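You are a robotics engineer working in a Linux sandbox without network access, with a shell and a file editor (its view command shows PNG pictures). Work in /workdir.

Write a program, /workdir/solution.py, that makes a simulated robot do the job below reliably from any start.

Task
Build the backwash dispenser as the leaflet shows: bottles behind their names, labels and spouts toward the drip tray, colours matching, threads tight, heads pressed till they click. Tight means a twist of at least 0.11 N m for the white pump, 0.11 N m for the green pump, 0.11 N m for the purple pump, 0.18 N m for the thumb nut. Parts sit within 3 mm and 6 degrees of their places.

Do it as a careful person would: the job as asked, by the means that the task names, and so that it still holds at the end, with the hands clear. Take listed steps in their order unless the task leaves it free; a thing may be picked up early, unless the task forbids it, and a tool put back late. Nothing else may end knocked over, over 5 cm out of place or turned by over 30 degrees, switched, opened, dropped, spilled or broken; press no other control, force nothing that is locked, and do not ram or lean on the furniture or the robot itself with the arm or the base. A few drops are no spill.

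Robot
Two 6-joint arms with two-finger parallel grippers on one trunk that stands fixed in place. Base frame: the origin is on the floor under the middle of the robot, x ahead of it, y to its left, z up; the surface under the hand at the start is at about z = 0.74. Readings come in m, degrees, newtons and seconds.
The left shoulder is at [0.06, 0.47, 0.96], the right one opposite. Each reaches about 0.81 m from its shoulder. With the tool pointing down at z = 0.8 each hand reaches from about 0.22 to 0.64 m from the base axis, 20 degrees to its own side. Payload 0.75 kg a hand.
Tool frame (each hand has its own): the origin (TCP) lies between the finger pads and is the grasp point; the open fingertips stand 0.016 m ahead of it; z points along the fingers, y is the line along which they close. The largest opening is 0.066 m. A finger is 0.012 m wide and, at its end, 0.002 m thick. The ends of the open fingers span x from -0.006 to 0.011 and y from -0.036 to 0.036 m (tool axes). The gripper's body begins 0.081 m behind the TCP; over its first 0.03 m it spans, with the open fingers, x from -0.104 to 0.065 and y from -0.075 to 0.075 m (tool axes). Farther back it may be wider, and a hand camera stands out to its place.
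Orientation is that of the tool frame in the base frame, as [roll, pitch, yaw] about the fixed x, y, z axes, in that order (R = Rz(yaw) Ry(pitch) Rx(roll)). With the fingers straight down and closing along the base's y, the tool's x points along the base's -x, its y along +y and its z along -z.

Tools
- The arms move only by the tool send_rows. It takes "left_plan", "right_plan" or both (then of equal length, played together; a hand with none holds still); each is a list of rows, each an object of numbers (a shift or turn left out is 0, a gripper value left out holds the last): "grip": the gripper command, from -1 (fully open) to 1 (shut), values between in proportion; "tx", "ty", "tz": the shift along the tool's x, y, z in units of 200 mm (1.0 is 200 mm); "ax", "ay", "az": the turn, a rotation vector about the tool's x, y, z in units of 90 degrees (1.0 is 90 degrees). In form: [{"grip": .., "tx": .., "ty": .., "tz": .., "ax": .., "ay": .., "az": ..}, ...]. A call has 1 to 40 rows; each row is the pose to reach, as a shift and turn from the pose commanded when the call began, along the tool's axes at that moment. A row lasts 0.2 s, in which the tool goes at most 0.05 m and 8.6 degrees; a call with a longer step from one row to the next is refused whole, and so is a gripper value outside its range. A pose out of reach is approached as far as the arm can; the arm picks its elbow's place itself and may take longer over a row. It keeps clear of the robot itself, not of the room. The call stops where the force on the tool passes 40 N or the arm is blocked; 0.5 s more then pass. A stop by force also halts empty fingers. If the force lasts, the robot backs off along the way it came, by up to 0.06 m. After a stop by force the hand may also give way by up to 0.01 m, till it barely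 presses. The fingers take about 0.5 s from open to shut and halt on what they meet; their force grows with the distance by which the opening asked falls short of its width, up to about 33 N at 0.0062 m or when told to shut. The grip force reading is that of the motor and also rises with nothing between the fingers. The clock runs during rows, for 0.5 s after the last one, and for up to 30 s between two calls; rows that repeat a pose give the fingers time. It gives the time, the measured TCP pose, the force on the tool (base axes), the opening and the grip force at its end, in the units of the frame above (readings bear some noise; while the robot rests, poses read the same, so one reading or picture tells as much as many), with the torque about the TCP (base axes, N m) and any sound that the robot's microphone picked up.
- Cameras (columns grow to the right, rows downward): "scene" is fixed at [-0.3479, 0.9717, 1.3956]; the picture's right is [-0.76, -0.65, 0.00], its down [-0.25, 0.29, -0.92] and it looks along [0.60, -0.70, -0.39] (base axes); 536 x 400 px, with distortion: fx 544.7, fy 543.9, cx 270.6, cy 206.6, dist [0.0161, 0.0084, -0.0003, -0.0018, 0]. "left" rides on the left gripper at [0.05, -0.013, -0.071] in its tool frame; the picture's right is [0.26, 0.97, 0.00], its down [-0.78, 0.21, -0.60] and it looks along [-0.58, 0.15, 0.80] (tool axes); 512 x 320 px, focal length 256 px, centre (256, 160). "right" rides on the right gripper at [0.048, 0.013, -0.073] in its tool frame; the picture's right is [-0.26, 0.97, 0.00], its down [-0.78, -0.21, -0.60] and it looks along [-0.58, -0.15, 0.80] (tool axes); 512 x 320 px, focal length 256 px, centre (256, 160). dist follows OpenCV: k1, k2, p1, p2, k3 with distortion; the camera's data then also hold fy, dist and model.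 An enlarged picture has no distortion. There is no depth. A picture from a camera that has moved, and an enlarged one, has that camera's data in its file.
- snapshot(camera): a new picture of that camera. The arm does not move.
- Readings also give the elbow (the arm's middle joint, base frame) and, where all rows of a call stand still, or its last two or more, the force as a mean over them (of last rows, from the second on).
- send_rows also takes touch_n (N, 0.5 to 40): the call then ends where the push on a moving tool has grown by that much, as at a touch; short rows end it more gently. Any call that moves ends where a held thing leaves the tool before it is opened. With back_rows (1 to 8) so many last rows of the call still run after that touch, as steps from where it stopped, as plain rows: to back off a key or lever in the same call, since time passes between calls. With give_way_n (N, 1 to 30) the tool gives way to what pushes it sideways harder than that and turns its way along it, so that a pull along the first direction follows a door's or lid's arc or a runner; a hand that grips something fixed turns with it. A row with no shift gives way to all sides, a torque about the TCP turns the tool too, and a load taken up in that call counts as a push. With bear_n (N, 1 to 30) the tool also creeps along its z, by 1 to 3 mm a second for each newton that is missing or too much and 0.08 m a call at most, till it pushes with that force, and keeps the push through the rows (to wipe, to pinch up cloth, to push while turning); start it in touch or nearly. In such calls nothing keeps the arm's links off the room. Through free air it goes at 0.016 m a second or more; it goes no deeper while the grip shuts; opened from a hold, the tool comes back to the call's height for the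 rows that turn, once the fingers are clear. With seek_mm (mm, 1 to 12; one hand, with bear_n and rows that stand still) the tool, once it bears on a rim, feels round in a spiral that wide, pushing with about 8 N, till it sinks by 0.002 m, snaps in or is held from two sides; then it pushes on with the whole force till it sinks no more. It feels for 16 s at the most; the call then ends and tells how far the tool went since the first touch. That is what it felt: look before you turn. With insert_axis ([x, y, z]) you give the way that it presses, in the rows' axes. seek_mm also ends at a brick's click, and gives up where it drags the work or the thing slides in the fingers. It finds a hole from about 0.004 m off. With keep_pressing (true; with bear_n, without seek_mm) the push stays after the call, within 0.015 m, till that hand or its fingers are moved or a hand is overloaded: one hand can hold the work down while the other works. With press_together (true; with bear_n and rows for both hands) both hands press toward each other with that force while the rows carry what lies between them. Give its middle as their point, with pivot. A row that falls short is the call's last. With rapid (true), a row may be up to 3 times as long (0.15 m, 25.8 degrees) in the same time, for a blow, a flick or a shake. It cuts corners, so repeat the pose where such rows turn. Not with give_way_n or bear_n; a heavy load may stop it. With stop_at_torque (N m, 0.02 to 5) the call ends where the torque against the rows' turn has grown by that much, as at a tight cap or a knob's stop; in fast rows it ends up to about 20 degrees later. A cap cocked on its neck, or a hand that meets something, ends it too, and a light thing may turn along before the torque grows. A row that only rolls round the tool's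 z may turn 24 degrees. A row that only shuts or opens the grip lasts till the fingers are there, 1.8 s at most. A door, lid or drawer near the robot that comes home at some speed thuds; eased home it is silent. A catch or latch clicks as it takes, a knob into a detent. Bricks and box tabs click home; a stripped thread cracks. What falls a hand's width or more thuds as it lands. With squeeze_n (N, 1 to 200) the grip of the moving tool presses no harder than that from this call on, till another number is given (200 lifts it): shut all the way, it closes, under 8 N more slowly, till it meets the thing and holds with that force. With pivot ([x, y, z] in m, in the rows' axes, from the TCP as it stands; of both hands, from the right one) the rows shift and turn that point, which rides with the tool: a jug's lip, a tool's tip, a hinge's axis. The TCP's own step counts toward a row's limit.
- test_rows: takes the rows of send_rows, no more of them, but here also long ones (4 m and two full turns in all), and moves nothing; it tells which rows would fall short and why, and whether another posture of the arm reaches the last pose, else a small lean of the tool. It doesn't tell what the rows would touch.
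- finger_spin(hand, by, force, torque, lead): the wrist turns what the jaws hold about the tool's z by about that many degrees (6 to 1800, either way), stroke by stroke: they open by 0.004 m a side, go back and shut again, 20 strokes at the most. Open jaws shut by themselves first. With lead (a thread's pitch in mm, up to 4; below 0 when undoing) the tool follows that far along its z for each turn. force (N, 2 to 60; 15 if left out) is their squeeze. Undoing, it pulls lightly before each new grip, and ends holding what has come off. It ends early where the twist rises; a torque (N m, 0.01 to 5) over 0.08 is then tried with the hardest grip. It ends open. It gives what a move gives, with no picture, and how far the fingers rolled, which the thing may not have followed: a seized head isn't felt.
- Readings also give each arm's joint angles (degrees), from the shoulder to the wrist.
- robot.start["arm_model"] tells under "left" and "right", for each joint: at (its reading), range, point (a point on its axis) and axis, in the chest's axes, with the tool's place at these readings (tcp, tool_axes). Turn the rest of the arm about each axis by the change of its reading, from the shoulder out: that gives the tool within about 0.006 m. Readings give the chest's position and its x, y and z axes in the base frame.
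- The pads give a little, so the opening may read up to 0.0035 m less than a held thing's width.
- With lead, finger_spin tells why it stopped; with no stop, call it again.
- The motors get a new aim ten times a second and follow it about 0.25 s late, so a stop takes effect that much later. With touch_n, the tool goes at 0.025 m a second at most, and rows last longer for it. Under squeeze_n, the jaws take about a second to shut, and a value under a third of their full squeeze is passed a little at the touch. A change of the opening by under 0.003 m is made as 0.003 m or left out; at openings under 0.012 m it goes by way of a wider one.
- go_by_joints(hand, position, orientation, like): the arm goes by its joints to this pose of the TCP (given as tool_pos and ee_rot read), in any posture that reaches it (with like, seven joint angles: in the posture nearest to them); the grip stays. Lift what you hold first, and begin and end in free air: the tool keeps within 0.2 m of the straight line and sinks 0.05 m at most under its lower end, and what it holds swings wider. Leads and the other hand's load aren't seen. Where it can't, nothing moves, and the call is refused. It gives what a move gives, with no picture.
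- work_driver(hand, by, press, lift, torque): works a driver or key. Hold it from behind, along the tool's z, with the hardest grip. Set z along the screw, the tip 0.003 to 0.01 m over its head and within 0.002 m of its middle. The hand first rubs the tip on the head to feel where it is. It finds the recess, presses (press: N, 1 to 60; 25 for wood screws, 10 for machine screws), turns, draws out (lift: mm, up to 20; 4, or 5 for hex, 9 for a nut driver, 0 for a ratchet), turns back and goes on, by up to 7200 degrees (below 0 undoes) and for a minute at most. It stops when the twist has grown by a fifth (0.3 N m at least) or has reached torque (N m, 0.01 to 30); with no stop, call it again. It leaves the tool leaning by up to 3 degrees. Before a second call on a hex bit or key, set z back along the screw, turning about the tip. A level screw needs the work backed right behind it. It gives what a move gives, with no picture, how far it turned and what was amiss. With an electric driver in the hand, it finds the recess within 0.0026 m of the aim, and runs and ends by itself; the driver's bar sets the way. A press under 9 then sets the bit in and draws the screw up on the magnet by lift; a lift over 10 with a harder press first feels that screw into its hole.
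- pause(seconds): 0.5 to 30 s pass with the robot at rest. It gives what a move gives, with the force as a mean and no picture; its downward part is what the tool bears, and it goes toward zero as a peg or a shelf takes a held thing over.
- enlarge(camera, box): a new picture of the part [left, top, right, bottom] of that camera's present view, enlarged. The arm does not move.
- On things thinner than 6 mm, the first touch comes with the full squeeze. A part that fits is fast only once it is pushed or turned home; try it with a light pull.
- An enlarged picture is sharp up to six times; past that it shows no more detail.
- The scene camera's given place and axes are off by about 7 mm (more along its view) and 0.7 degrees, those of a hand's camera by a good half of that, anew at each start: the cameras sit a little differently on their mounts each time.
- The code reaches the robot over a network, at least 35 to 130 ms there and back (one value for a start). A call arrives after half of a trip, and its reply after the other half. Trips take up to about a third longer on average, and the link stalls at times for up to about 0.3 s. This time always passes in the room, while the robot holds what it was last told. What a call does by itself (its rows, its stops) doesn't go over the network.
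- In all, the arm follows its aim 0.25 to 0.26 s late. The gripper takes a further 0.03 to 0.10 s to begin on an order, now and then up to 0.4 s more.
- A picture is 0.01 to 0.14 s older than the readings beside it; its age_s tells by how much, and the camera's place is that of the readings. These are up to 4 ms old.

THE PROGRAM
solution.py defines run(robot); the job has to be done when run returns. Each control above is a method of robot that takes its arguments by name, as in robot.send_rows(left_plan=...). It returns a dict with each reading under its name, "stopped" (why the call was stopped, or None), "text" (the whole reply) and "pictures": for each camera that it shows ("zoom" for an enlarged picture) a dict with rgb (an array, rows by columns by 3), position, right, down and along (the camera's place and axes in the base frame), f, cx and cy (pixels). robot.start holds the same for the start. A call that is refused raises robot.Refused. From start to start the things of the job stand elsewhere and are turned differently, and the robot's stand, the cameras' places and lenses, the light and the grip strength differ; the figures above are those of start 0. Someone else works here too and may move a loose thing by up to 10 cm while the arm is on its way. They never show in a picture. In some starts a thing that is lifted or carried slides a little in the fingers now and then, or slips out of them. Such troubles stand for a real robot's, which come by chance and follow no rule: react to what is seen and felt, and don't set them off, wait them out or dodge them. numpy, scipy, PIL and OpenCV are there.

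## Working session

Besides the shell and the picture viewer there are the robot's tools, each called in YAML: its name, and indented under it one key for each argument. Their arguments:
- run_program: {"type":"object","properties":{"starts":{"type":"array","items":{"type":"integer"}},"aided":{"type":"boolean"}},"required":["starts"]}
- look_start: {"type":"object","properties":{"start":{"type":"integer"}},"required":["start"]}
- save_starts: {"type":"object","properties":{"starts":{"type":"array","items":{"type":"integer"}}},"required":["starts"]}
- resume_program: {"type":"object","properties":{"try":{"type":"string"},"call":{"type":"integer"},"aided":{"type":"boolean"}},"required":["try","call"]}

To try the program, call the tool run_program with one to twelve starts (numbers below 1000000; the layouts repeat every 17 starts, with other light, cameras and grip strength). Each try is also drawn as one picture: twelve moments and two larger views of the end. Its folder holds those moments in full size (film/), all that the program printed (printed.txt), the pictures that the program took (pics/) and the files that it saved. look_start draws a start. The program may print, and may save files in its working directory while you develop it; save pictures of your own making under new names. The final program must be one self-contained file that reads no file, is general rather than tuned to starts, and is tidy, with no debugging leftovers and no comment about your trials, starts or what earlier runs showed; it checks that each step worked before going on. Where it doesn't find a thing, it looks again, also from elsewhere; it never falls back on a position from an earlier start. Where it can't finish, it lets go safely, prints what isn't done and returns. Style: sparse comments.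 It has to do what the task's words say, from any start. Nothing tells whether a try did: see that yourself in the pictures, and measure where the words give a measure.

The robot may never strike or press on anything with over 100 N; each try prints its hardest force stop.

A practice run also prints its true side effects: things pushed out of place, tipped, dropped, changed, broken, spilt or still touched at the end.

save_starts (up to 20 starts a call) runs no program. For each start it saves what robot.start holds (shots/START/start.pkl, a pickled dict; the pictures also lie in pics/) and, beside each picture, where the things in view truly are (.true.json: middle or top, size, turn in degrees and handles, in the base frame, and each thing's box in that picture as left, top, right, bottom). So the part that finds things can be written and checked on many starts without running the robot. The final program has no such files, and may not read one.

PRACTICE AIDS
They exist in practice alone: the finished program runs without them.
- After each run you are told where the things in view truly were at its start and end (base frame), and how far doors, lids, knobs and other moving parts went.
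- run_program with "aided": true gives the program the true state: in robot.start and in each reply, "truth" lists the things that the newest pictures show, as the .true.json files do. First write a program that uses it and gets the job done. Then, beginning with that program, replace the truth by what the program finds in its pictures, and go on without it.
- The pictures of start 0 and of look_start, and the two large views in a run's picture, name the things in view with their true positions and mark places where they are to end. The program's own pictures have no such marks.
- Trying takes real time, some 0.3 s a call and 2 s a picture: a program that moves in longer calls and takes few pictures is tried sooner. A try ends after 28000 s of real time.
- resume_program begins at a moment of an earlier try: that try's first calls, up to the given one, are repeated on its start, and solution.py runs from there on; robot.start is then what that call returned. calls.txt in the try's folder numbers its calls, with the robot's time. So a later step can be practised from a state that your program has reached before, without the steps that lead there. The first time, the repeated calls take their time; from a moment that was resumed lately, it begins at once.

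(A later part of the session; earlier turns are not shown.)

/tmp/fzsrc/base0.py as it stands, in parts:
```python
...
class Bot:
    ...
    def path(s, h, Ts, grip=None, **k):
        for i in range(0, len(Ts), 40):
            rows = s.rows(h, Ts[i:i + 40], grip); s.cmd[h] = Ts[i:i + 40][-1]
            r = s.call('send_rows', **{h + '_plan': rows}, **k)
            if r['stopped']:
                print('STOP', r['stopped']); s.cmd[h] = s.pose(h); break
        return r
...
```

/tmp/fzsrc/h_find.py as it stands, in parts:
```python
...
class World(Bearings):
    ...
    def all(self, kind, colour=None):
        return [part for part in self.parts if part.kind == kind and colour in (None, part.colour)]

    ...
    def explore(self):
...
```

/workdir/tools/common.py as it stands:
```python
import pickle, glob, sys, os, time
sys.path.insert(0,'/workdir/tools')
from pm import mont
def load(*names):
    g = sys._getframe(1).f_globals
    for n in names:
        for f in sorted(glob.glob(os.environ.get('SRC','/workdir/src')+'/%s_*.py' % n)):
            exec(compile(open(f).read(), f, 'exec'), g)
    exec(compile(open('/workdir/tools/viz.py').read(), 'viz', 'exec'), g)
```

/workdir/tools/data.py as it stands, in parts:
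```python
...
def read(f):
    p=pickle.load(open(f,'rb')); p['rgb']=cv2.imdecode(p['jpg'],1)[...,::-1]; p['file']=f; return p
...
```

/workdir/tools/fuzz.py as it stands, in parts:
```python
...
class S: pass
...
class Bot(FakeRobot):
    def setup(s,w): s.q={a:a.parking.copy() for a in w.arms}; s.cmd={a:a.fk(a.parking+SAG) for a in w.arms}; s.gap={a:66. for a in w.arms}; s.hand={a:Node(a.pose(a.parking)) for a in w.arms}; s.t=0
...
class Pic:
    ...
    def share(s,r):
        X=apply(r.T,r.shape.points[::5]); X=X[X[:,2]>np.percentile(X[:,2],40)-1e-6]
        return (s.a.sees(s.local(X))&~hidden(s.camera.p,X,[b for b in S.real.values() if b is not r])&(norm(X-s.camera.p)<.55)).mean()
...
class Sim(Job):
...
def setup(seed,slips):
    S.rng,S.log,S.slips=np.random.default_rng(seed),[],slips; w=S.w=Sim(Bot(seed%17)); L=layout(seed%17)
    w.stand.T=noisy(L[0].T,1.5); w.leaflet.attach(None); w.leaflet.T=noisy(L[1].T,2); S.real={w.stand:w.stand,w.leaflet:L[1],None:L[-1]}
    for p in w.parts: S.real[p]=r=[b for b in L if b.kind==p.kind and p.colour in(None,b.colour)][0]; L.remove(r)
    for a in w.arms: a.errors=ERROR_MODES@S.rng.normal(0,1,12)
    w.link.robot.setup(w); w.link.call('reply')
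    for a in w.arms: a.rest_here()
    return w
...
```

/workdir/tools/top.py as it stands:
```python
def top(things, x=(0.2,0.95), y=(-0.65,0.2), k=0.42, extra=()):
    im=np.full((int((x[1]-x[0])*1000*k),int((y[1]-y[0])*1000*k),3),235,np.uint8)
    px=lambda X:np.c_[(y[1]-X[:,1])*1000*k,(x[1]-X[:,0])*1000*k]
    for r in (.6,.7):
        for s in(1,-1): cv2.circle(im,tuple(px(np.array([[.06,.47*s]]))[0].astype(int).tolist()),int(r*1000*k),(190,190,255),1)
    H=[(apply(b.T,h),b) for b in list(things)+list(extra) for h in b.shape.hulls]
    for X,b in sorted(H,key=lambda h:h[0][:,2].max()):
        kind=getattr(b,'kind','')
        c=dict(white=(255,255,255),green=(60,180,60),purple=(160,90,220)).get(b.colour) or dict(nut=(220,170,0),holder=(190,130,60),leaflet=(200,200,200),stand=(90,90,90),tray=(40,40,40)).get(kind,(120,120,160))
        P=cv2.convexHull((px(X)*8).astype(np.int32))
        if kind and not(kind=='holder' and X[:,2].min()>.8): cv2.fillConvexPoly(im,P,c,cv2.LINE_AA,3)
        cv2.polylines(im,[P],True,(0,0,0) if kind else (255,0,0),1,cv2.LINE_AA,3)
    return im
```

```bash
cd /workdir && cat tools/fuzz.py tools/fz.sh tools/build.sh; cat exp/full.py exp/drops.py
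```

```text
"""fuzz.py slips seeds...: the whole Job on a kinematic robot with perfect sight"""
import sys,traceback,builtins; sys.path.insert(0,'/workdir/tools')
from common import *; load(*'abcdefghijkl'); exec(open('/workdir/tools/data.py').read()); exec(open('/workdir/tools/top.py').read())
class S: pass
def ev(s):
    if not S.log or S.log[-1]!=s: S.log.append(s)
    if os.environ.get('V'): builtins.print(s,flush=True)
def print(s):
    tb=sys.exc_info()[2]; ev('['+s.replace('Trouble: the ','').replace('Trouble: ','')[:70]+(' <'+'<'.join(f.name for f in traceback.extract_tb(tb)[::-1][:5] if f.name!='attempt') if tb and 'slipped' not in s else '')+']')
    if os.environ.get('STOP') and os.environ['STOP'] in s: S.tb=tb; raise KeyboardInterrupt
def short(p): return p.kind[:3]+(p.colour or ' ')[0].strip().upper()
def free_at(r,skip=()):
    return S.w.inland(r.middle)>.02 and max(overlap(r,b) for b in S.real.values() if b is not r and b.kind not in skip)<0
def fall(part):
    r=S.real[part]; r.attach(None); T=r.T; h=apply(T,r.shape.corners)[:,2].min()-TABLE; m=r.middle; r.fallen=True
    if norm((r.p-S.w.place(part)[:3,3])[:2])<.005 and tilt_of(T)<6: r.T=min(S.w.goals(part),key=lambda G:norm(rvec(inv(G)@T))); r.attach(S.w.stand); return
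    for k in range(500):
        R=restings(r); R=R[:2] if r.kind=='pump' else R[1:] if r.kind=='bar' else R
        low=h<.06 and r.kind!='pump' and tilt_of(T)<25 and S.rng.random()<.7
        r.T=flat(*m[:2]+S.rng.normal(0,.005+.2*h+k*.0005,2),TABLE,yaw_of(T)+S.rng.normal(0,10+k if low or r.kind in('tray','grid','bar') else 200))@R[0 if low else S.rng.integers(len(R))]
        if free_at(r): break
        if r.kind not in ('tray','grid','bar') and free_at(r,['stand']) and (np.abs(apply(inv(S.w.stand.T),r.middle)[:2])<(.06,.11)).all():
            r.T=shift(z=.021)@r.T
            if free_at(r): break
    ev('DROP %s %s t%.0f'%(short(part),(r.middle*1000).round().astype(int),tilt_of(r.T)))
class Bot(FakeRobot):
    def setup(s,w): s.q={a:a.parking.copy() for a in w.arms}; s.cmd={a:a.fk(a.parking+SAG) for a in w.arms}; s.gap={a:66. for a in w.arms}; s.hand={a:Node(a.pose(a.parking)) for a in w.arms}; s.t=0
    def reply(s,stopped=None,text=''):
        r=dict(stopped=stopped,text=text); s.t+=.6
        if s.t>6000: raise RuntimeError('endless')
        for a,q in s.q.items():
            T=a.fk(q); r.update({a.name+'_'+k:v for k,v in dict(tool_pos=T[:3,3],ee_rot=Rotation.from_matrix(T[:3,:3]).as_euler('xyz',degrees=True),finger_gap=s.gap[a]*MM,contact_force=(0,0,0),wrist_torque=(0,0,.5)).items()})
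        return r
    def go_by_joints(s,hand,position,orientation,like):
        a=S.w.arms[hand=='right']; s.q[a]=a.ik(frame(Rotation.from_euler('xyz',orientation,degrees=True).as_matrix(),position)); s.cmd[a]=a.fk(s.q[a]+SAG); s.hand[a].rel=a.pose(s.q[a]); return s.reply()
    def send_rows(s,left_plan=None,right_plan=None,**o):
        w=S.w; a=w.arms[left_plan is None]; rows=left_plan or right_plan; C=s.cmd[a]; text=''; stack=[f.name for f in traceback.extract_stack()]
        held=a.held and S.real[a.held].parent is s.hand[a] and S.real[a.held]
        if 'grip' in rows[0]:
            g=(1-rows[0]['grip'])*33
            if g<s.gap[a] and 'reach_for' not in stack:
                P=np.array([(x,y,z) for x in(-1,3.5,8) for z in(-10,0,4,8,12,15)+(24.5,)*(s.gap[a]==32) for y in np.arange(-s.gap[a]/2,s.gap[a]/2,.3)]); X=apply(s.hand[a].T,P*MM)
                y=P[np.any([b.shape.distance(apply(inv(b.T),X))<=0 for b in S.real.values() if norm(b.middle-X[0])<b.shape.radius+.07]+[X[:,0]<0],axis=0),1]
                if len(y): g=max(g,S.width-1 if 'take' in stack else np.ptp(y)-.5)
            s.gap[a]=g
        for row in rows:
            T=s.cmd[a]=C@untwist(np.array([row[k] for k in('tx','ty','tz','ax','ay','az')])*np.repeat([.2,np.pi/2],3)); q=a.ik(T); s.t+=.2
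            if norm((a.fk(q)-T)[:3,3])>.001 or q[1]>70 or q[4]>125 or np.abs(q-SAG-s.q[a]).max()>100: text='out of reach'; ev('reach%s'%q.round()); break
            q=np.clip(s.q[a],q-SAG-PLAY,q-SAG+PLAY); moved=np.abs(q-s.q[a]).max(); s.q[a]=q; H=s.hand[a].rel=a.pose(s.q[a])
            for shape,X in [(hand_shape(round(s.gap[a]),a.side),H)]+([(held.shape,held.T)] if held and 'travel' in stack else []):
                for b in S.real.values():
                    if b is not held and not(b is w.stand and 'haul' in stack) and norm(b.middle-apply(X,shape.middle))<b.shape.radius+shape.radius:
                        P=apply(inv(X)@b.T,b.shape.points); P=P[((P>shape.lo)&(P<shape.hi)).all(1)]
                        if len(P) and shape.distance(P).min()<-2*MM: ev('HIT %s in %s'%(short(b),'<'.join([n for n in stack[::-1] if n not in('send_rows','call','send','follow','grip','slide')][:3])))
            if 'travel' in stack and apply(H,hand_shape(round(s.gap[a]),a.side).corners)[:,2].min()<TABLE: ev('HIT table')
            if held and held.kind!='holder' and moved>.3 and ('travel' in stack or 'lift' in stack):
                if S.rng.random()<S.slips/420: fall(a.held); s.gap[a]=0; return s.reply('the held thing left the tool')
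                if S.rng.random()<max(S.slips,1)/420: P=shift(PAD*MM,0,.008); held.rel=P@untwist(S.rng.normal(0,1,6)*margins((3,0,3),(0,6,0)))@inv(P)@held.rel; ev('slide')
        return s.reply('torque' if 'stop_at_torque' in o and S.rng.random()<.6 else None,text)
class Pic:
    def __init__(s,a): s.camera=a.camera; s.a=a
    def local(s,X): return apply(inv(s.camera.T),X)
    def share(s,r):
        X=apply(r.T,r.shape.points[::5]); X=X[X[:,2]>np.percentile(X[:,2],40)-1e-6]
        return (s.a.sees(s.local(X))&~hidden(s.camera.p,X,[b for b in S.real.values() if b is not r])&(norm(X-s.camera.p)<.55)).mean()
Arm.picture=lambda a,box=None:Pic(a)
def noisy(T,mm=.7): return shift(*S.rng.normal(0,mm*MM,2))@T@turn(EZ,S.rng.normal(0,mm/2))
class Sim(Job):
    def calibrate(w): pass
    def discover(w,arm,wide):
        for p in w.missing():
            if wide.share(S.real[p])>.6 and S.rng.random()<.8:
                p.T=noisy(S.real[p].T,2); w.things.append(p); w.rough.discard(p)
                if p.kind=='bottle': p.T=p.T@turn(EZ,90*S.rng.integers(4))
        w.read_labels(wide)
    def locate(w,arm,wide,p,poses,reach):
        ok=wide.share(S.real[p])>.5 and norm(S.real[p].middle-p.middle)<reach*MM and angle(p.T[:3,2],S.real[p].T[:3,2])<15
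        if ok: w.copy(p,2); w.rough.discard(p)
        return ok
    def copy(w,p,mm): p.T=noisy(min([S.real[p].T@turn(EZ,a) for a in range(0,360,dict(bottle=90,head=360).get(p.kind,180))],key=lambda T:norm(rvec(inv(T)@p.T))),mm)
    def read_labels(w,wide):
        for b in w.all('bottle'):
            r=S.real[b]
            if b in w.things and b.shape is not SHAPES['labelled'] and norm(b.middle-r.middle)<.01:
                for face in range(4):
                    X,n=w.label(b,face)
                    if (wide.a.sees(wide.local(X))&~hidden(wide.camera.p,X,w.bodies(b))).mean()>.4 and unit(wide.camera.p-X.mean(0))@n>.22:
                        if -n@r.T[:3,0]>.9: b.colour,b.faces,b.shape=r.colour,{face},SHAPES['labelled']
                        elif len(b.faces)>1: b.faces.discard(face)
                if len(b.faces)==1: b.T,b.faces=b.T@turn(EZ,90*b.faces.pop()),{0}
        u=[b for b in w.all('bottle') if not b.colour]
        if len(u)==1: u[0].colour=S.real[u[0]].colour
    def track(w,arm,p,reach):
        ok=norm(S.real[p].middle-p.middle)<(reach+3)*MM and angle(p.T[:3,2],S.real[p].T[:3,2])<12
        if ok: w.copy(p,.3)
        return ok
    def take(w,p,m):
        S.width=m.width; r=S.real[p]
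        if m.cost>9 or m.then or os.environ.get('V'): ev('%s:%s%.0f%s'%(short(p),m.arm.name[0].upper(),m.cost,'>'*bool(m.then)))
        if S.rng.random()<.05 and p.kind not in('holder','bar') and not r.parent and r.middle[2]<.81:
            T=r.T
            for _ in range(30):
                r.T=shift(*S.rng.uniform(-.07,.07,2))@T
                if free_at(r): ev('MOVE %s %s'%(short(p),(r.middle*1000).round().astype(int))); break
            else: r.T=T
        return Job.take(w,p,m)
    def hold(w,arm,p):
        Job.hold(w,arm,p); r=S.real[p]
        for b in S.real.values():
            if p.kind=='holder' and b is not r and rides(b,r): b.attach(r)
        r.attach(w.link.robot.hand[arm])
    def release(w,arm,onto=None):
        p=arm.held; r=S.real[p]
        if r.parent is w.link.robot.hand[arm]:
            r.attach(onto)
            if onto: r.T=flat(*w.place(p)[:3,3],yaw_of(r.T))
            for b in S.real.values():
                if b.parent is r: b.attach(None)
            if not onto and p.kind!='pump' and tilt_of(r.T)<25: r.T=flat(*r.p[:2],TABLE if r.p[2]<TABLE+.006 else r.p[2]+.004,yaw_of(r.T))
            elif not onto: r.T=shift(z=TABLE)@grounded(r.shape,r.T)
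        return Job.release(w,arm,onto)
    def measure(w,arm,pics=None):
        p=arm.held; rel=p.rel; w.copy(p,.2); arm.pinch.T,p.rel=p.T@inv(rel),rel; return .9
    def find_hand(w,*a,**k): pass
    def find_stand(w,arm): return True
    def sight(w,arm,p,seat):
        if norm(S.real[p].middle-p.middle)>.02 or angle(p.T[:3,2],S.real[p].T[:3,2])>20 and not arm.held: return .3
        w.measure(arm) if arm.held else w.copy(p,.2); return .9
    def press(w,*a): w.link.heard='snap'
def layout(n):
    T=list(log_of(SURVEYS[n])['truth'].values()); things=[Part(k,P,c) for k,c,P in pickle.load(open('/workdir/tmp/things%d.pkl'%n,'rb'))]
    things=[b for b in things if b.kind not in('bottle','nut')]+[Part(kind_of(t['name']),true_pose(t),colour_of(t['name'])) for t in T if kind_of(t['name']) in('bottle','nut') and abs(t['centre'][1])<.68]
    if n==9: things[1].T=things[0].T@shift(.17)
    bar,=[b for b in things if b.kind=='bar']; bar.rel[2,3]=TABLE+.014
    return things+[Part('rest',flat(*bar.p[:2],TABLE,yaw_of(bar.T)))]
def setup(seed,slips):
    S.rng,S.log,S.slips=np.random.default_rng(seed),[],slips; w=S.w=Sim(Bot(seed%17)); L=layout(seed%17)
    w.stand.T=noisy(L[0].T,1.5); w.leaflet.attach(None); w.leaflet.T=noisy(L[1].T,2); S.real={w.stand:w.stand,w.leaflet:L[1],None:L[-1]}
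    for p in w.parts: S.real[p]=r=[b for b in L if b.kind==p.kind and p.colour in(None,b.colour)][0]; L.remove(r)
    for a in w.arms: a.errors=ERROR_MODES@S.rng.normal(0,1,12)
    w.link.robot.setup(w); w.link.call('reply')
    for a in w.arms: a.rest_here()
    return w
def trial(seed,slips):
    w=setup(seed,slips); t0=time.time()
    try: w.build()
    except KeyboardInterrupt: pass
    except Exception: ev('CRASH '+traceback.format_exc()[-700:])
    s=' '.join(S.log); builtins.print(seed,'L%d'%(seed%17),'FAIL' if 'Not done' in s or 'CRASH' in s else 'hit' if 'HIT' in s else 'ok','%.0fs'%(time.time()-t0),s,flush=True)
if __name__=='__main__':
    for seed in map(int,sys.argv[2:]): trial(seed,float(sys.argv[1]))
    if os.environ.get('THEN'): w=S.w; exec(os.environ['THEN'])
# fz.sh slips from to -> tmp/fz.txt
cd /workdir; export OMP_NUM_THREADS=1 OPENBLAS_NUM_THREADS=1; rm -rf /tmp/fzsrc; cp -r src /tmp/fzsrc; export SRC=/tmp/fzsrc
seq $2 $3 | xargs -P2 -n1 python tools/fuzz.py $1 > tmp/fz.txt 2>&1
#!/bin/bash
# build.sh            -> final solution.py
# build.sh x.py ...   -> sources + dev harness + experiment files
cd /workdir
if [ $# = 0 ]; then cat src/[a-z]_*.py | grep -v 'self.note = ' > solution.py; else cat src/[a-z]_*.py exp/dev.py "$@" > solution.py; fi
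python -c "import ast;ast.parse(open('solution.py').read())" && wc -l solution.py
import builtins
def print(*a):
    log('PRINT', *a)
    if sys.exc_info()[0] and issubclass(sys.exc_info()[0], Trouble):
        log(' < '.join(f.name for f in traceback.extract_tb(sys.exc_info()[2])[::-1] if f.name != 'g'))
        D.troubles += 1
        if D.troubles > D.most: raise RuntimeError('too many troubles')
D.troubles, D.most = 0, 7
_persist = Job.persist
def persist(self, step, *a):
    name = getattr(step, '__name__', '')
    r = _persist(self, step, *a)
    log('STEP', name, a if a and isinstance(a[0], Part) else '', r, a and isinstance(a[0], Part) and truth_of(a[0]), 'clock', self.link.reading['clock'], 'real %.0f' % (time.time() - D.t0)); checkpoint(self)
    return r
Job.persist = persist
@guarded
def run(robot):
    D.w = Job(robot); D.w.build()
# practice only: lets chosen parts go in mid-carry, to test the recovery
D.most = 24; D.dropping = None; D.rng = np.random.default_rng(START())
D.drops = list(D.rng.choice(['tray', 'grid', 'bottle', 'bottle', 'bar', 'nut', 'pump', 'head', 'head'], 5, replace=False))
_travel = Bearings.travel
def travel(w, arm, q, *a):
    if arm.held and arm.held.kind in D.drops and norm(arm.pose(q)[:3, 3] - arm.hand.p) > 0.1 and norm((arm.load_at(q) - w.place(arm.held)[:3, 3])[:2]) < 0.03:
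        D.drops.remove(arm.held.kind); D.dropping = arm
    try: return _travel(w, arm, q, *a)
    finally: D.dropping = None
Bearings.travel = travel
_send = Arm.send
def send(arm, poses, gap=None, **o):
    if D.dropping is not arm: return _send(arm, poses, gap, **o)
    D.dropping = None; k = max(1, int(len(poses) * D.rng.uniform(0.15, 0.85)))
    _send(arm, poses[:k]); log('PRINT DROP', arm.held, ps(arm.held.T)); _send(arm, poses[k:k + 3], min(arm.gap + 12, WIDEST)); _send(arm, [arm.command], 0)
    raise Trouble(f'the {arm.held} slipped out')
Arm.send = send
```

```bash
cd /workdir && cat tmp/fz.txt | cut -c1-900; cat tools/ed.py
```

```text
0 L0 hit 78s pumG:R4> tra:R9 gri:L4> slide botP:L3> bar:L14 nut:R1> slide HIT nut in swing<stroke<screw MOVE pumW [ 417 -488  753] heaG:R6> heaW:R3>
1 L1 hit 102s pumG:L5> slide nut:R1> HIT nut in swing<stroke<screw pumP:R9> HIT hol in lift<fetch<bring HIT hol in travel<go<carry HIT pumG in swing<stroke<screw pumW:R2> MOVE pumW [ 474 -281  752] pumW:R2> heaG:R4> heaP:R4> heaW:R2>
2 L2 hit 121s botP:L3> nut:R1> slide HIT pumG in swing<stroke<screw pumP:R4> MOVE pumP [ 367 -213  755] HIT pumP in swing<stroke<screw pumW:R3> heaG:R4> heaP:R3> heaW:R1> MOVE heaW [430 -49 750]
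3 L3 hit 99s botG:L3> slide bar:L6> nut:R2> pumP:R3> slide HIT pumW in swing<stroke<screw slide heaW:R3>
4 L4 FAIL 53s botP:L1> bar:L16 nut:R2> [right arm cannot get there. <slide<withdraw<install] [right arm cannot get there. <slide<withdraw<free_hand] [Not done: fitting the nut, and the steps after it.]
6 L6 FAIL 34s nut:R2> [right arm cannot get there. <slide<withdraw<install] [right arm cannot get there. <slide<withdraw<free_hand] [Not done: fitting the nut, and the steps after it.]
5 L5 ok 101s botP:L3> pumG:L14> nut:R1> slide pumP:R4> pumW:R3> heaW:R2>
7 L7 ok 80s MOVE tra [ 379 -170  748] botP:L2> MOVE botP [484 229 802] botP:L2> heaG:R3> slide MOVE heaP [ 506 -278  749] heaW:R2>
8 L8 hit 81s pumW:R5> nut:R1> pumP:R12> HIT pumP in swing<stroke<screw heaG:R3> heaP:R3> heaW:R2>
10 L10 hit 77s pumW:L3> MOVE pumW [ 406 -100  759] pumW:R3> slide botP:L3> nut:R1> HIT pumP in swing<stroke<screw heaG:R3> heaW:R1>
9 L9 ok 105s nut:R1> pumP:R6> pumW:R4> heaG:R2> heaP:R2> heaW:R1>
12 L12 FAIL 64s botP:L5> nut:R1> pumG:R3> pumP:R13> MOVE pumP [ 790 -208  753] HIT hol in travel<go<take HIT hol in travel<go<view [purple pump is out of reach. <in_the_way<uncover<fetch<bring<install] [Not done: fitting the purple pump, and the steps after it.]
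11 L11 ok 90s botP:L3> slide botG:L3> nut:R2> slide pumW:R8> heaG:R2> slide
13 L13 ok 91s pumG:R4> nut:R1> MOVE nut [371  27 748] pumW:R9> nut:R17> slide heaP:R4> pumG:R4> heaG:R5> heaW:R2> pumW:L2> MOVE pumG [ 493 -311  755]
14 L14 hit 92s botP:L3> HIT hol in travel<go<reach_for HIT hol in reach_for<draw_stand<tow HIT hol in draw_stand<tow<attempt HIT hol in haul<draw_stand<tow HIT hol in relax<haul<draw_stand HIT hol in draw_stand<tow<attempt HIT hol in withdraw<draw_stand<tow nut:R1> HIT hol in travel<go<take HIT hol in take<take<fetch HIT hol in lift<fetch<bring HIT hol in travel<go<carry HIT hol in travel<go<take HIT pumG in swing<stroke<screw pumP:R2> heaG:R4> MOVE heaG [ 654 -422  749] heaG:R4> HIT hol in take<take<fetch HIT hol in lift<fetch<bring HIT hol in travel<go<carry heaP:R2> heaW:R3>
16 L16 hit 70s MOVE gri [317 456 755] HIT hol in travel<watch<oversee HIT hol in travel<go<seek_label botP:L3> pumG:R6> HIT hol in travel<go<take HIT hol in take<take<fetch HIT hol in lift<fetch<bring HIT hol in travel<go<carry slide pumW:R2> MOVE heaG [ 589 -508  750] heaG:R3> HIT hol in travel<go<carry HIT hol in travel<go<take heaW:R2> HIT hol in take<take<fetch HIT hol in lift<fetch<bring
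15 L15 ok 122s [cannot find: [bar]. <survey<explore] pumP:R2> botP:L1> bar:L15 slide nut:R1> nut:R11 heaP:R1> heaG:R3> heaW:R1>
def ed(f, *pairs):
    import glob
    f, = glob.glob('/workdir/src/%s_*.py' % f) if len(f) == 1 else ['/workdir/' + f]
    s = open(f).read()
    for a, b in zip(pairs[::2], pairs[1::2]):
        if isinstance(a, tuple):
            i = s.index(a[0]); j = s.index(a[1], i + 1) if a[1] else len(s); assert s.count(a[0]) == 1, a
            s = s[:i] + b + s[j:]
        else:
            assert s.count(a) == 1, (s.count(a), a)
            s = s.replace(a, b)
    open(f, 'w').write(s)
```

```bash
cd /workdir && cat src/d_fit.py
```

```text
# ---------------------------------------------------------------- fitting shapes to pictures

TONE = np.log(np.arange(256, dtype=np.float32) + 30)


class Picture:
    def __init__(self, data, camera):
        self.rgb = np.array(data['rgb'], np.uint8)
        self.f, self.centre = data['f'], np.array([data['cx'], data['cy']]) - 0.5
        self.size = np.array(self.rgb.shape[1::-1])
        self.camera = camera
        self.tone = cv2.GaussianBlur(TONE[self.rgb], (0, 0), 0.8)
        self.maps, self.tints = {}, None

    def hues(self):
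        """Red and blue against green, and green itself, as logarithms."""
        L = np.log(cv2.GaussianBlur(self.rgb.astype(np.float32), (0, 0), 1) + 10)
        return np.dstack([L[..., ::2] - L[..., 1:2], L[..., 1]])

    def classify(self, cast):
        """Sorts the pixels by how their colour differs from that of the table."""
        table = np.r_[cast, np.percentile(self.hues[..., 2], 85)]
        bare = (norm(self.hues[..., :2] - cast) < 0.03) & (self.hues[..., 2] > table[2] - 0.6)
        if bare.sum() > 4000:
            table = np.median(self.hues[bare], axis=0)
        self.shades = self.hues - table
        r, b, light = np.moveaxis(self.shades, 2, 0)
        grey = (b - r > 0.09) & (b < 0.3) & (r > -0.17) & (b > 0.03)
        self.tints = (WHITE * (grey & (light > -0.3)) | DARK * (grey & (light < -0.15)) | GREEN * ((r < -0.15) & (b < 0.04))
                      | PURPLE * ((b > 0.27) & (r > -0.02)) | BRASS * ((b < -0.35) & (r < 0.27) & (light > -0.9))
                      | WOOD * ((abs(b + 0.26) < 0.15) & (abs(r - 0.15) < 0.08) & (light > -0.8))
                      | AMBER * ((r > np.where(light < -0.6, 0.08, 0.22)) & (b < 0.08) & (b > -1.2 * r - 0.03))
                      | BARE * ((np.hypot(r, b) < 0.045) & (light > -0.7))).astype(np.uint8)

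    def at(self, image, X):
        u = np.clip(np.round(self.project(X)), 0, self.size - 1).astype(int)
        return image[u[..., 1], u[..., 0]]

    def shows(self, X, others):
        return self.inside(self.project(X), 4) & ~hidden(self.camera.p, X, others)

    def local(self, X):
        return apply(inv(self.camera.T), X)

    def project(self, X):
        c = self.local(X)
        return c[..., :2] / np.maximum(c[..., 2:], 1e-3) * self.f + self.centre

    def inside(self, u, margin=2):
        return ((u >= margin) & (u <= self.size - 1 - margin)).all(-1)

    def rays(self, u):
        d = (np.asarray(u, float) - self.centre) / self.f
        return np.concatenate([d, np.ones_like(d[..., :1])], -1) @ self.camera.T[:3, :3].T

    def lift(self, u, z):
        """The points at height z that are seen at the pixels u."""
        d, eye = self.rays(u), self.camera.p
        return eye + d * (z - eye[2]) / np.minimum(d[..., 2:], -1e-3)


def sample(image, u):
    u = u.astype(np.float32)
    return cv2.remap(image, u[..., 0], u[..., 1], cv2.INTER_LINEAR, borderMode=cv2.BORDER_REPLICATE)


def hidden(eye, X, bodies, own=None, grow=0.7 * MM):
    out = np.zeros(len(X), bool)
    length = norm(X - eye)
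    d = (X - eye) / length[:, None]
    for body in bodies:
        c = body.middle - eye
        near = ~out & (norm(d * np.clip(d @ c, 0, length)[:, None] - c) < body.shape.radius + grow)
        if near.any() and not (body.eye and norm(body.eye.p - eye) < 0.02):
            W = inv(body.T)
            joined = own is not None and (body is own or body is own.parent)
            out[near] = body.shape.hides(apply(W, eye), apply(W, X[near]), -0.35 * MM if joined else grow)
    return out


def outline(pic, body, others=(), spacing=5.0, margin=3):
    """The visible edge samples of a body: points, picture normals, polarity, weight, curve."""
    E, T = body.shape.edges, body.T
    K = inv(pic.camera.T) @ T
    c = apply(K, E[:, :3])
    z = np.maximum(c[:, 2:], 1e-3)
    t = E[:, 3:6] @ K[:3, :3].T
    step = (t[:, :2] - c[:, :2] / z * t[:, 2:]) / z * pic.f * MM
    stride = 2 ** np.clip(np.round(np.log2(spacing / (norm(step) + 1e-6))), 0, 5)
    keep = (c[:, 2] > 0.02) & (E[:, 12] % stride == 0)
    E, stride, step = E[keep], stride[keep], step[keep]
    view = unit(inv(K)[:3, 3] - E[:, :3])
    side = unit(np.cross(E[:, 3:6], view))
    facing = (side * unit(E[:, 6:9])).sum(1)
    loose = norm(E[:, 6:9]) == 0
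    side *= np.where(loose, np.sign(E[:, 9]), np.sign(facing))[:, None]
    local = E[:, :3] + side * np.abs(E[:, 9:10])
    X = apply(T, local)
    u = pic.project(X)
    n = unit(step[:, ::-1] * (1, -1))
    n *= np.sign(((pic.project(apply(T, local + side * 1e-4)) - u) * n).sum(1))[:, None]
    corner = norm(E[:, 6:9]) > 1.2
    contour = ~corner | (np.abs(facing) > 0.7)
    keep = pic.inside(u, margin) & (contour | (E[:, 9] == 0)) & (np.abs((view * E[:, 3:6]).sum(1)) < 0.96)
    probe = apply(T, local + unit(E[:, 6:9]) * 0.42 * np.abs(E[:, 9:10]))
    keep[keep] = ~hidden(pic.camera.p, probe[keep], [body], body)
    keep[keep] = ~hidden(pic.camera.p, X[keep], [b for b in others if b is not body], body)
    weight = E[:, 11] * np.where(contour, 1, 0.5) * np.minimum(stride, 8) / 8
    return local[keep], n[keep], (E[:, 10] * contour)[keep], weight[keep], E[keep, 13].astype(int)


def balanced(weight, n):
    """Weights under which the short ends of a long thing count nearly as much as its sides."""
    M = np.linalg.inv((n.T * weight) @ n / weight.sum() + 0.07 * np.eye(2))
    even = weight * ((n @ M) * n).sum(1)
    return even * weight.sum() / even.sum()


def edge_peaks(pic, u, n, pol, reach):
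    """Offsets and strengths of the picture's edges along each normal."""
    k = np.arange(-reach - 2, reach + 3)
    line = u[:, None] + n[:, None] * k[:, None]
    along = (n[:, ::-1] * (1.5, -1.5))[:, None]
    tone = sum(sample(pic.tone, line + s * along) for s in (-1, 0, 1)) / 3
    g = (tone[:, 2:] - tone[:, :-2]) / 2
    m = np.sqrt((g * g).mean(2))
    a, b, c = m[:, :-2], m[:, 1:-1], m[:, 2:]
    peak = (b > a) & (b >= c) & (g[:, 1:-1].sum(2) * pol[:, None] >= 0) & pic.inside(line[:, 2:-2], 1)
    offset = k[2:-2] + np.clip(0.5 * (a - c) / np.minimum(a - 2 * b + c, -1e-9), -0.5, 0.5)
    strength = peak * b * b / (b * b + 0.014 ** 2) * (0.6 + 0.4 * b / (b + 0.05))
    best = np.argsort(-strength * np.exp(-0.5 * (offset / reach) ** 2), axis=1)[:, :6]
    return np.take_along_axis(offset, best, 1), np.take_along_axis(strength, best, 1)


class Track:
    """The edges of one body in one picture, with the picture's edges near them."""

    def __init__(self, pic, body, others, reach):
        self.pic, self.body = pic, body
        self.local, self.n, pol, self.weight, self.curve = outline(pic, body, others)
        if len(self.local):
            X = apply(body.T, self.local)
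            self.u = pic.project(X)
            self.scale = pic.f * MM / pic.local(X)[:, 2]
            pixels = int(np.clip(reach * np.median(self.scale), 4, 70))
            self.offset, self.strength = edge_peaks(pic, self.u, self.n, pol, pixels)

    def match(self, blur):
        X = apply(self.body.T, self.local)
        miss = self.offset - ((self.pic.project(X) - self.u) * self.n).sum(1)[:, None]
        sigma = np.hypot(blur * self.scale, 0.6)
        w = self.strength * np.exp(-0.5 * (miss / sigma[:, None]) ** 2)
        total = w.sum(1) + 1e-9
        return X, (w * miss).sum(1) / total, total / (total + 0.15), sigma, w.max(1)

    def equations(self, nodes, blur):
        """The normal equations, allowing for each edge being drawn a little off as a whole."""
        X, miss, trust, sigma, _ = self.match(blur)
        c = self.pic.local(X)
        g = np.c_[self.n, -(self.n * c[:, :2]).sum(1) / c[:, 2]] * self.pic.f / c[:, 2:]
        g = g @ self.pic.camera.T[:3, :3].T
        J = np.zeros((len(X), 6 * len(nodes)))
        for i, node in enumerate(nodes):
            sign = (node in self.body.chain()) - (node in self.pic.camera.chain())
            if sign:
                J[:, 6 * i:6 * i + 6] = sign * np.c_[g, np.cross(X - node.p, g)] @ reframe(node.T)
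        A, w = np.c_[J, miss], 0.4 * trust * self.weight / sigma ** 2 * max(1, blur / 0.4) ** 2
        starts = np.unique(self.curve, return_index=True)[1]
        sums = np.add.reduceat(A * w[:, None], starts)
        slack = np.add.reduceat(w, starts) + 1 / np.hypot(0.15 * self.scale[starts], 0.2) ** 2
        N = (A.T * w) @ A - (sums.T / slack) @ sums
        return N[:-1, :-1], N[:-1, -1]


class Fit:
    """Moves the free nodes (node: prior covariance) till the bodies' edges meet those in the pictures."""

    def __init__(self, pics, bodies, free, others=(), reach=4.0, priors=None, pairs=None):
        self.nodes = list(free)
        priors = {**{node: node.rel for node in free}, **(priors or {})}
        others = list(dict.fromkeys([*bodies, *others]))
        P = np.zeros((6 * len(free),) * 2)
        for i, node in enumerate(free):
            P[6 * i:6 * i + 6, 6 * i:6 * i + 6] = np.linalg.inv(free[node])
        self.H = P
        for span, blurs in ((reach, np.geomspace(reach / 2, 0.4, 7)), (1.5, (0.4, 0.3, 0.2, 0.2, 0.2))):
            tracks = [Track(pic, body, others, span) for pic, body in pairs or itertools.product(pics, bodies)]
            self.tracks = [t for t in tracks if len(t.local)]
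            for blur in blurs if free else ():
                H = P
                b = P @ np.concatenate([twist(inv(node.rel) @ priors[node]) for node in free])
                for track in self.tracks:
                    dH, db = track.equations(self.nodes, blur)
                    H, b = H + dH, b + db
                for node, d in zip(free, np.linalg.solve(H, b).reshape(-1, 6)):
                    node.rel = node.rel @ untwist(d)
                self.H = H
        self.seen, self.found = {}, {}
        for track in self.tracks:
            hit = np.minimum(track.match(0.35)[4] / 0.4, 1)
            self.seen[track.body] = self.seen.get(track.body, 0) + track.weight.sum()
            self.found[track.body] = self.found.get(track.body, 0) + balanced(track.weight, track.n) @ hit

    def score(self, body):
        """The share of the body's visible edges that the pictures bear out."""
        return self.found.get(body, 0) / (self.seen.get(body, 0) + 1.0)

    def cov(self, node):
        i = 6 * self.nodes.index(node)
        return np.linalg.inv(self.H)[i:i + 6, i:i + 6]


def edge_maps(pic, level):
    """How strongly each place of the reduced picture shows an edge: 16 signed, then 8 unsigned directions."""
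    if level not in pic.maps:
        tone = pic.tone
        if level > 1:
            tone = cv2.resize(tone, None, fx=1 / level, fy=1 / level, interpolation=cv2.INTER_AREA)
        g = (cv2.Sobel(tone, cv2.CV_32F, 1, 0) + 1j * cv2.Sobel(tone, cv2.CV_32F, 0, 1)) / 8
        g = np.take_along_axis(g, np.abs(g).argmax(2)[..., None], 2)[..., 0]
        m = np.abs(g) + 1e-9
        strength = m * m / (m * m + 0.025 ** 2) * (0.6 + 0.4 * m / (m + 0.08))
        maps = [strength * np.maximum((g * np.exp(-1j * np.pi * k / 8)).real / m, 0) ** 8 for k in range(16)]
        maps += [np.maximum(maps[k], maps[k + 8]) for k in range(8)]
        cross = cv2.getStructuringElement(cv2.MORPH_CROSS, (3, 3))
        pic.maps[level] = np.array([cv2.GaussianBlur(cv2.dilate(m.astype(np.float32), cross), (0, 0), 0.7)
                                    for m in maps])
    return pic.maps[level]


def level_for(pic, X, grain):
    """How far to reduce the picture for a pixel to span some mm at X."""
    return 2 ** int(np.clip(np.round(np.log2(grain * pic.f * MM / max(pic.local(X)[2], 0.03) / 1.5)), 0, 4))


def layers(n, pol):
    k = np.round(np.arctan2(n[:, 1], n[:, 0]) * 8 / np.pi).astype(int)
    return np.where(pol == 0, 16 + k % 8, (k + 8 * (pol < 0)) % 16)


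def distinct(found, shape, apart, keep):
    best, ends = [], np.array([shape.lo, shape.hi])
    for score, T in sorted(found, key=lambda f: -f[0]):
        if len(best) < keep and all(norm(apply(T, ends) - apply(B, ends)).max() > apart * MM for _, B in best):
            best.append((score, T))
    return best


def sweep(pics, body, poses, shifts, others, keep=4, grain=1.2):
    """Tries each pose with each shift against the edges in several pictures; gives the best."""
    home, found = body.rel, []
    for body.T in poses:
        total, mass = np.zeros(len(shifts)), 1.0
        for pic in pics:
            level = level_for(pic, body.middle, grain)
            local, n, pol, weight, _ = outline(pic, body, others, 4.0 * level, -8 * level)
            if len(local) > 5:
                maps, u = edge_maps(pic, level), pic.project(apply(body.T, local) + shifts[:, None])
                x, y = np.clip((u + 0.5) // level, 0, np.array(maps.shape[:0:-1]) - 1).astype(int).transpose(2, 0, 1)
                total += np.where(pic.inside(u), maps[layers(n, pol), y, x], 0.4) @ balanced(weight, n)
                mass += weight.sum()
        found += [(total[k] / mass, shift(*shifts[k]) @ body.T) for k in np.argsort(-total)[:12]]
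    body.rel = home
    return [T for _, T in distinct(found, body.shape, 3 * grain, keep)]


def search(pic, body, poses, reach, others=(), grain=2.0, keep=4, on_table=True):
    """Slides the body's outline, in each pose, over the picture; gives the best poses with their scores."""
    home, found, middle = body.rel, [], apply(poses[0], body.shape.middle)
    level = level_for(pic, middle, grain)
    R = int(reach * MM * pic.f / max(pic.local(middle)[2], 0.03) / level) + 1
    maps, painted = edge_maps(pic, level), pic.tints is not None and len(body.tints)
    if painted:
        tints, layer = np.unique(body.tints, return_inverse=True)
        maps = np.r_[maps, [cv2.resize(np.float32(pic.tints & t > 0), maps.shape[:0:-1], interpolation=cv2.INTER_AREA)
                            for t in tints]]
    maps = np.pad(maps, ((0, 0), (2 * R + 2,) * 2, (2 * R + 2,) * 2), constant_values=0.25)
    for T in poses:
        body.T = T
        local, n, pol, weight, _ = outline(pic, body, others, 4.0 * level, -R * level)
        if len(local) < 6:
            continue
        k, weight = layers(n, pol), balanced(weight, n)
        if painted:
            on = pic.inside(pic.project(apply(T, body.shape.spots)), -R * level)
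            local, k = np.r_[local, body.shape.spots[on]], np.r_[k, 24 + layer[on]]
            weight = np.r_[weight, np.full(on.sum(), 0.4 * weight.sum() / len(on))]
        u = np.round((pic.project(apply(T, local)) + 0.5) / level - 0.5).astype(int) + R + 2
        total = np.zeros((2 * R + 1,) * 2, np.float32)
        for (x, y), j, w in zip(u, k, weight):
            total += np.float32(w) * maps[j, y:y + 2 * R + 1, x:x + 2 * R + 1]
        total /= weight.sum() + 1.0
        tops = np.argwhere(total >= ndimage.maximum_filter(total, 5))
        for y, x in tops[np.argsort(-total[tuple(tops.T)])[:keep]]:
            to = pic.project(body.middle) + (np.array([x, y]) - R) * level
            if on_table:
                to = pic.lift(to, body.middle[2])
            else:
                to = pic.camera.p + pic.rays(to) * pic.local(body.middle)[2]
            found.append((total[y, x], shift(*to - body.middle) @ T))
    body.rel = home
    return distinct(found, body.shape, 3 * grain, keep)
```

```bash
cd /workdir && export OMP_NUM_THREADS=1 OPENBLAS_NUM_THREADS=1; (V= STOP='cannot get there' THEN='
a=w.arms[1]; import builtins; P=builtins.print
P(a.q.round(1), strain(a.q), a.gap, a.hand.p)
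part=[p for p in w.all("nut") if p.parent][-1]
sp=w.space(part); T=a.hand.T; P(sp.hand_room(a,T,int(a.gap)))
for up in (0,1,5):
    way=[shift(*unit(up*EZ-T[:3,2])*.055*s)@T for s in (.15,.35,.65,1)]; P(a.joints(way).round(), [sp.hand_room(a,W,int(a.gap)) for W in way])
' python tools/fuzz.py 0 6 ) & (STOP='cannot get there' THEN='
a=w.arms[1]; import builtins; P=builtins.print
P(a.q.round(1), strain(a.q), a.gap, a.hand.p)
part=[p for p in w.all("nut") if p.parent][-1]
sp=w.space(part); T=a.hand.T; P(sp.hand_room(a,T,int(a.gap)))
for up in (0,1,5):
    way=[shift(*unit(up*EZ-T[:3,2])*.055*s)@T for s in (.15,.35,.65,1)]; P(a.joints(way).round(), [sp.hand_room(a,W,int(a.gap)) for W in way])
' python tools/fuzz.py 0 4 ); wait
```

```text
6 L6 ok 30s nut:R2> [right arm cannot get there. <slide<withdraw<install]
[ 38.1  55.5  36.7 -10.9  92.5 -67.8] 3.2737840395701676 36.0 [ 0.53 -0.15  0.87]
3.990793600678444
[[ 38.  56.  34. -11.  94. -68.]
 [ 39.  57.  31. -11.  97. -69.]
 [ 39.  60.  22. -11. 103. -70.]
 [ 39.  62.  13. -12. 109. -71.]] [np.float64(9.49128158390522), np.float64(13.83045595139265), np.float64(28.350356966257095), np.float64(30.0)]
[[ 38.  56.  35. -11.  94. -68.]
 [ 38.  56.  32. -11.  97. -69.]
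 [ 38.  58.  25. -11. 101. -70.]
 [ 39.  62.  13. -12. 109. -71.]] [np.float64(9.557284414768219), np.float64(13.840853236615658), np.float64(28.04645150899887), np.float64(30.0)]
[[ 38.  56.  35. -11.  94. -68.]
 [ 38.  56.  32. -11.  96. -69.]
 [ 38.  57.  27. -11. 100. -70.]
 [ 38.  62.  13. -12. 109. -72.]] [np.float64(9.670184925198555), np.float64(13.866043649613857), np.float64(27.506183832883835), np.float64(30.0)]
4 L4 ok 45s botP:L1> bar:L16 nut:R2> [right arm cannot get there. <slide<withdraw<install]
[ 40.   57.5  35.1 -19.5  87.9 -81.9] 3.8222484243285764 36.0 [ 0.55 -0.15  0.87]
2.849031239748001
[[ 40.  58.  34. -20.  89. -82.]
 [ 41.  58.  31. -20.  91. -83.]
 [ 41.  59.  27. -20.  95. -84.]
 [ 42.  64.  13. -20. 103. -86.]] [np.float64(9.551724418997765), np.float64(13.858266174793243), np.float64(28.12272682785988), np.float64(30.0)]
[[ 40.  57.  34. -20.  89. -82.]
 [ 40.  58.  31. -20.  91. -83.]
 [ 41.  58.  26. -20.  95. -84.]
 [ 41.  64.  13. -20. 103. -87.]] [np.float64(9.394623339176178), np.float64(13.880159705877304), np.float64(27.48069167137146), np.float64(30.0)]
[[ 40.  57.  34. -20.  89. -82.]
 [ 40.  58.  31. -20.  91. -83.]
 [ 40.  58.  27. -20.  95. -85.]
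 [ 40.  63.  13. -20. 103. -88.]] [np.float64(9.115347638726234), np.float64(13.93578015267849), np.float64(26.270493865013123), np.float64(30.0)]
```

```bash
cd /workdir && export OMP_NUM_THREADS=1 OPENBLAS_NUM_THREADS=1; cat > tmp/m45.py <<'E'
import sys; sys.path.insert(0,'/workdir/tools'); sys.argv=['x','0']
exec(open('/workdir/tools/fuzz.py').read().split("if __name__")[0])
P=builtins.print
for seed in range(17):
    w=setup(seed,0); h=S.real[w.all('holder')[0]]; sh=[]
    d=Sim.discover
    def disc(w,arm,wide): sh.append(round(wide.share(h),2)); d(w,arm,wide)
    w.discover=lambda a,p:disc(w,a,p)
    try: w.explore()
    except Trouble as t: P(t)
    P(seed,(h.p*1000).round(),w.all('holder'),[float(s) for s in sh])
E
python tmp/m45.py; grep -l "holder" runs/03[0-3]_start*/out.txt | wc -l; ls -d runs/03[0-3]_start* | wc -l
```

```text
0 [ 666. -302.  740.] [holder] [0.51, 0.0, 0.3, 0.0, 0.0, 0.03, 0.3, 0.0, 0.0, 0.27, 1.0, 0.0, 0.0, 0.0, 0.08, 0.44, 0.05, 0.56, 0.39, 0.0, 0.4, 0.32, 0.0]
1 [ 700. -186.  740.] [holder] [0.4, 0.83, 0.0, 0.57, 0.0, 0.46, 0.0, 0.0, 0.47, 0.33, 0.35, 0.9, 0.0, 0.0]
2 [ 610. -273.  740.] [holder] [0.53, 0.0, 0.0, 0.0, 0.32, 0.55, 0.0, 0.53, 0.0, 0.0, 0.28, 0.0, 0.0, 0.0, 0.37, 1.0, 0.46, 0.42, 0.0, 0.0]
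3 [ 566. -331.  740.] [holder] [0.55, 0.0, 0.41, 0.0, 0.53, 0.0, 0.61, 0.14, 0.0, 0.0, 0.0, 0.16, 0.0, 0.11, 0.0]
4 [ 544. -324.  740.] [holder] [0.63, 0.04, 0.57, 0.11, 0.0, 0.0, 0.72, 0.0, 0.0]
5 [ 629. -301.  740.] [holder] [0.49, 0.04, 0.62, 0.0, 1.0, 0.0, 0.0, 0.0, 0.34, 0.0, 0.03, 0.0, 0.0, 0.0, 0.0, 0.0, 0.39, 0.0, 1.0, 0.29, 0.58, 0.21, 0.0]
6 [ 506. -329.  740.] [holder] [0.58, 0.29, 0.0, 0.0, 0.53, 0.98, 0.0, 0.0, 0.05, 0.0, 0.0, 0.69, 0.0, 0.0, 0.16, 0.09]
7 [ 602. -321.  740.] [holder] [0.57, 0.0, 0.35, 0.43, 0.29, 0.61, 0.0, 0.0, 0.0, 0.19, 0.0, 0.61, 0.0, 0.0, 0.0]
8 [ 640. -214.  740.] [holder] [0.56, 0.0, 0.35, 0.16, 0.19, 0.16, 0.0, 0.0, 0.0, 0.42, 0.0, 0.61]
9 [ 595. -255.  740.] [holder] [0.6, 0.0, 0.19, 0.0, 0.0, 0.93, 0.0, 0.0, 0.37, 0.12, 0.0, 0.0, 0.07, 0.63, 0.21, 0.65]
10 [ 620. -231.  740.] [holder] [0.79, 0.16, 0.26, 0.44, 0.0, 0.0, 0.63]
11 [ 670. -405.  740.] [holder] [0.47, 0.0, 0.43, 0.0, 0.0, 0.6, 0.93, 0.0, 0.0, 0.0, 0.0, 0.49, 0.02, 0.0, 0.23, 0.99]
12 [ 708. -193.  740.] [] [0.47, 0.55, 0.0, 0.28, 0.0, 0.0, 0.38, 0.0, 0.0, 0.0, 0.09, 0.48, 0.0, 0.35, 0.0, 0.0, 0.0, 0.0, 0.0, 0.0, 0.36, 0.0, 0.0, 0.0, 0.0, 0.0, 0.24, 0.0, 0.0, 0.36]
13 [ 603. -255.  740.] [holder] [0.69, 0.37, 0.22, 0.53, 0.0, 0.0, 0.0, 0.0, 0.41, 0.3, 0.0]
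14 [ 658. -268.  740.] [] [0.64, 0.0, 0.42, 0.39, 0.0, 0.15, 0.0, 0.0, 0.18, 0.0, 0.0, 0.48, 0.0, 0.28, 0.27, 0.38]
cannot find: [bar]
15 [ 559. -317.  740.] [holder] [0.59, 0.0, 0.03, 0.0, 0.0, 0.81, 0.0, 0.48, 0.0, 0.0, 0.0, 0.0, 0.0, 0.01, 0.0, 0.0, 0.85, 0.98, 0.04, 0.38, 0.0, 0.0, 0.0, 0.41, 0.85, 0.44, 0.0, 0.0, 0.0, 0.0, 0.0, 0.0]
16 [ 604. -298.  740.] [] [0.46, 0.05, 0.99, 0.0, 0.03, 0.0, 0.56, 0.0, 0.0, 0.13, 0.0, 0.0, 0.0, 0.0, 0.0, 0.28, 0.0, 0.67, 0.07]
30
30
```

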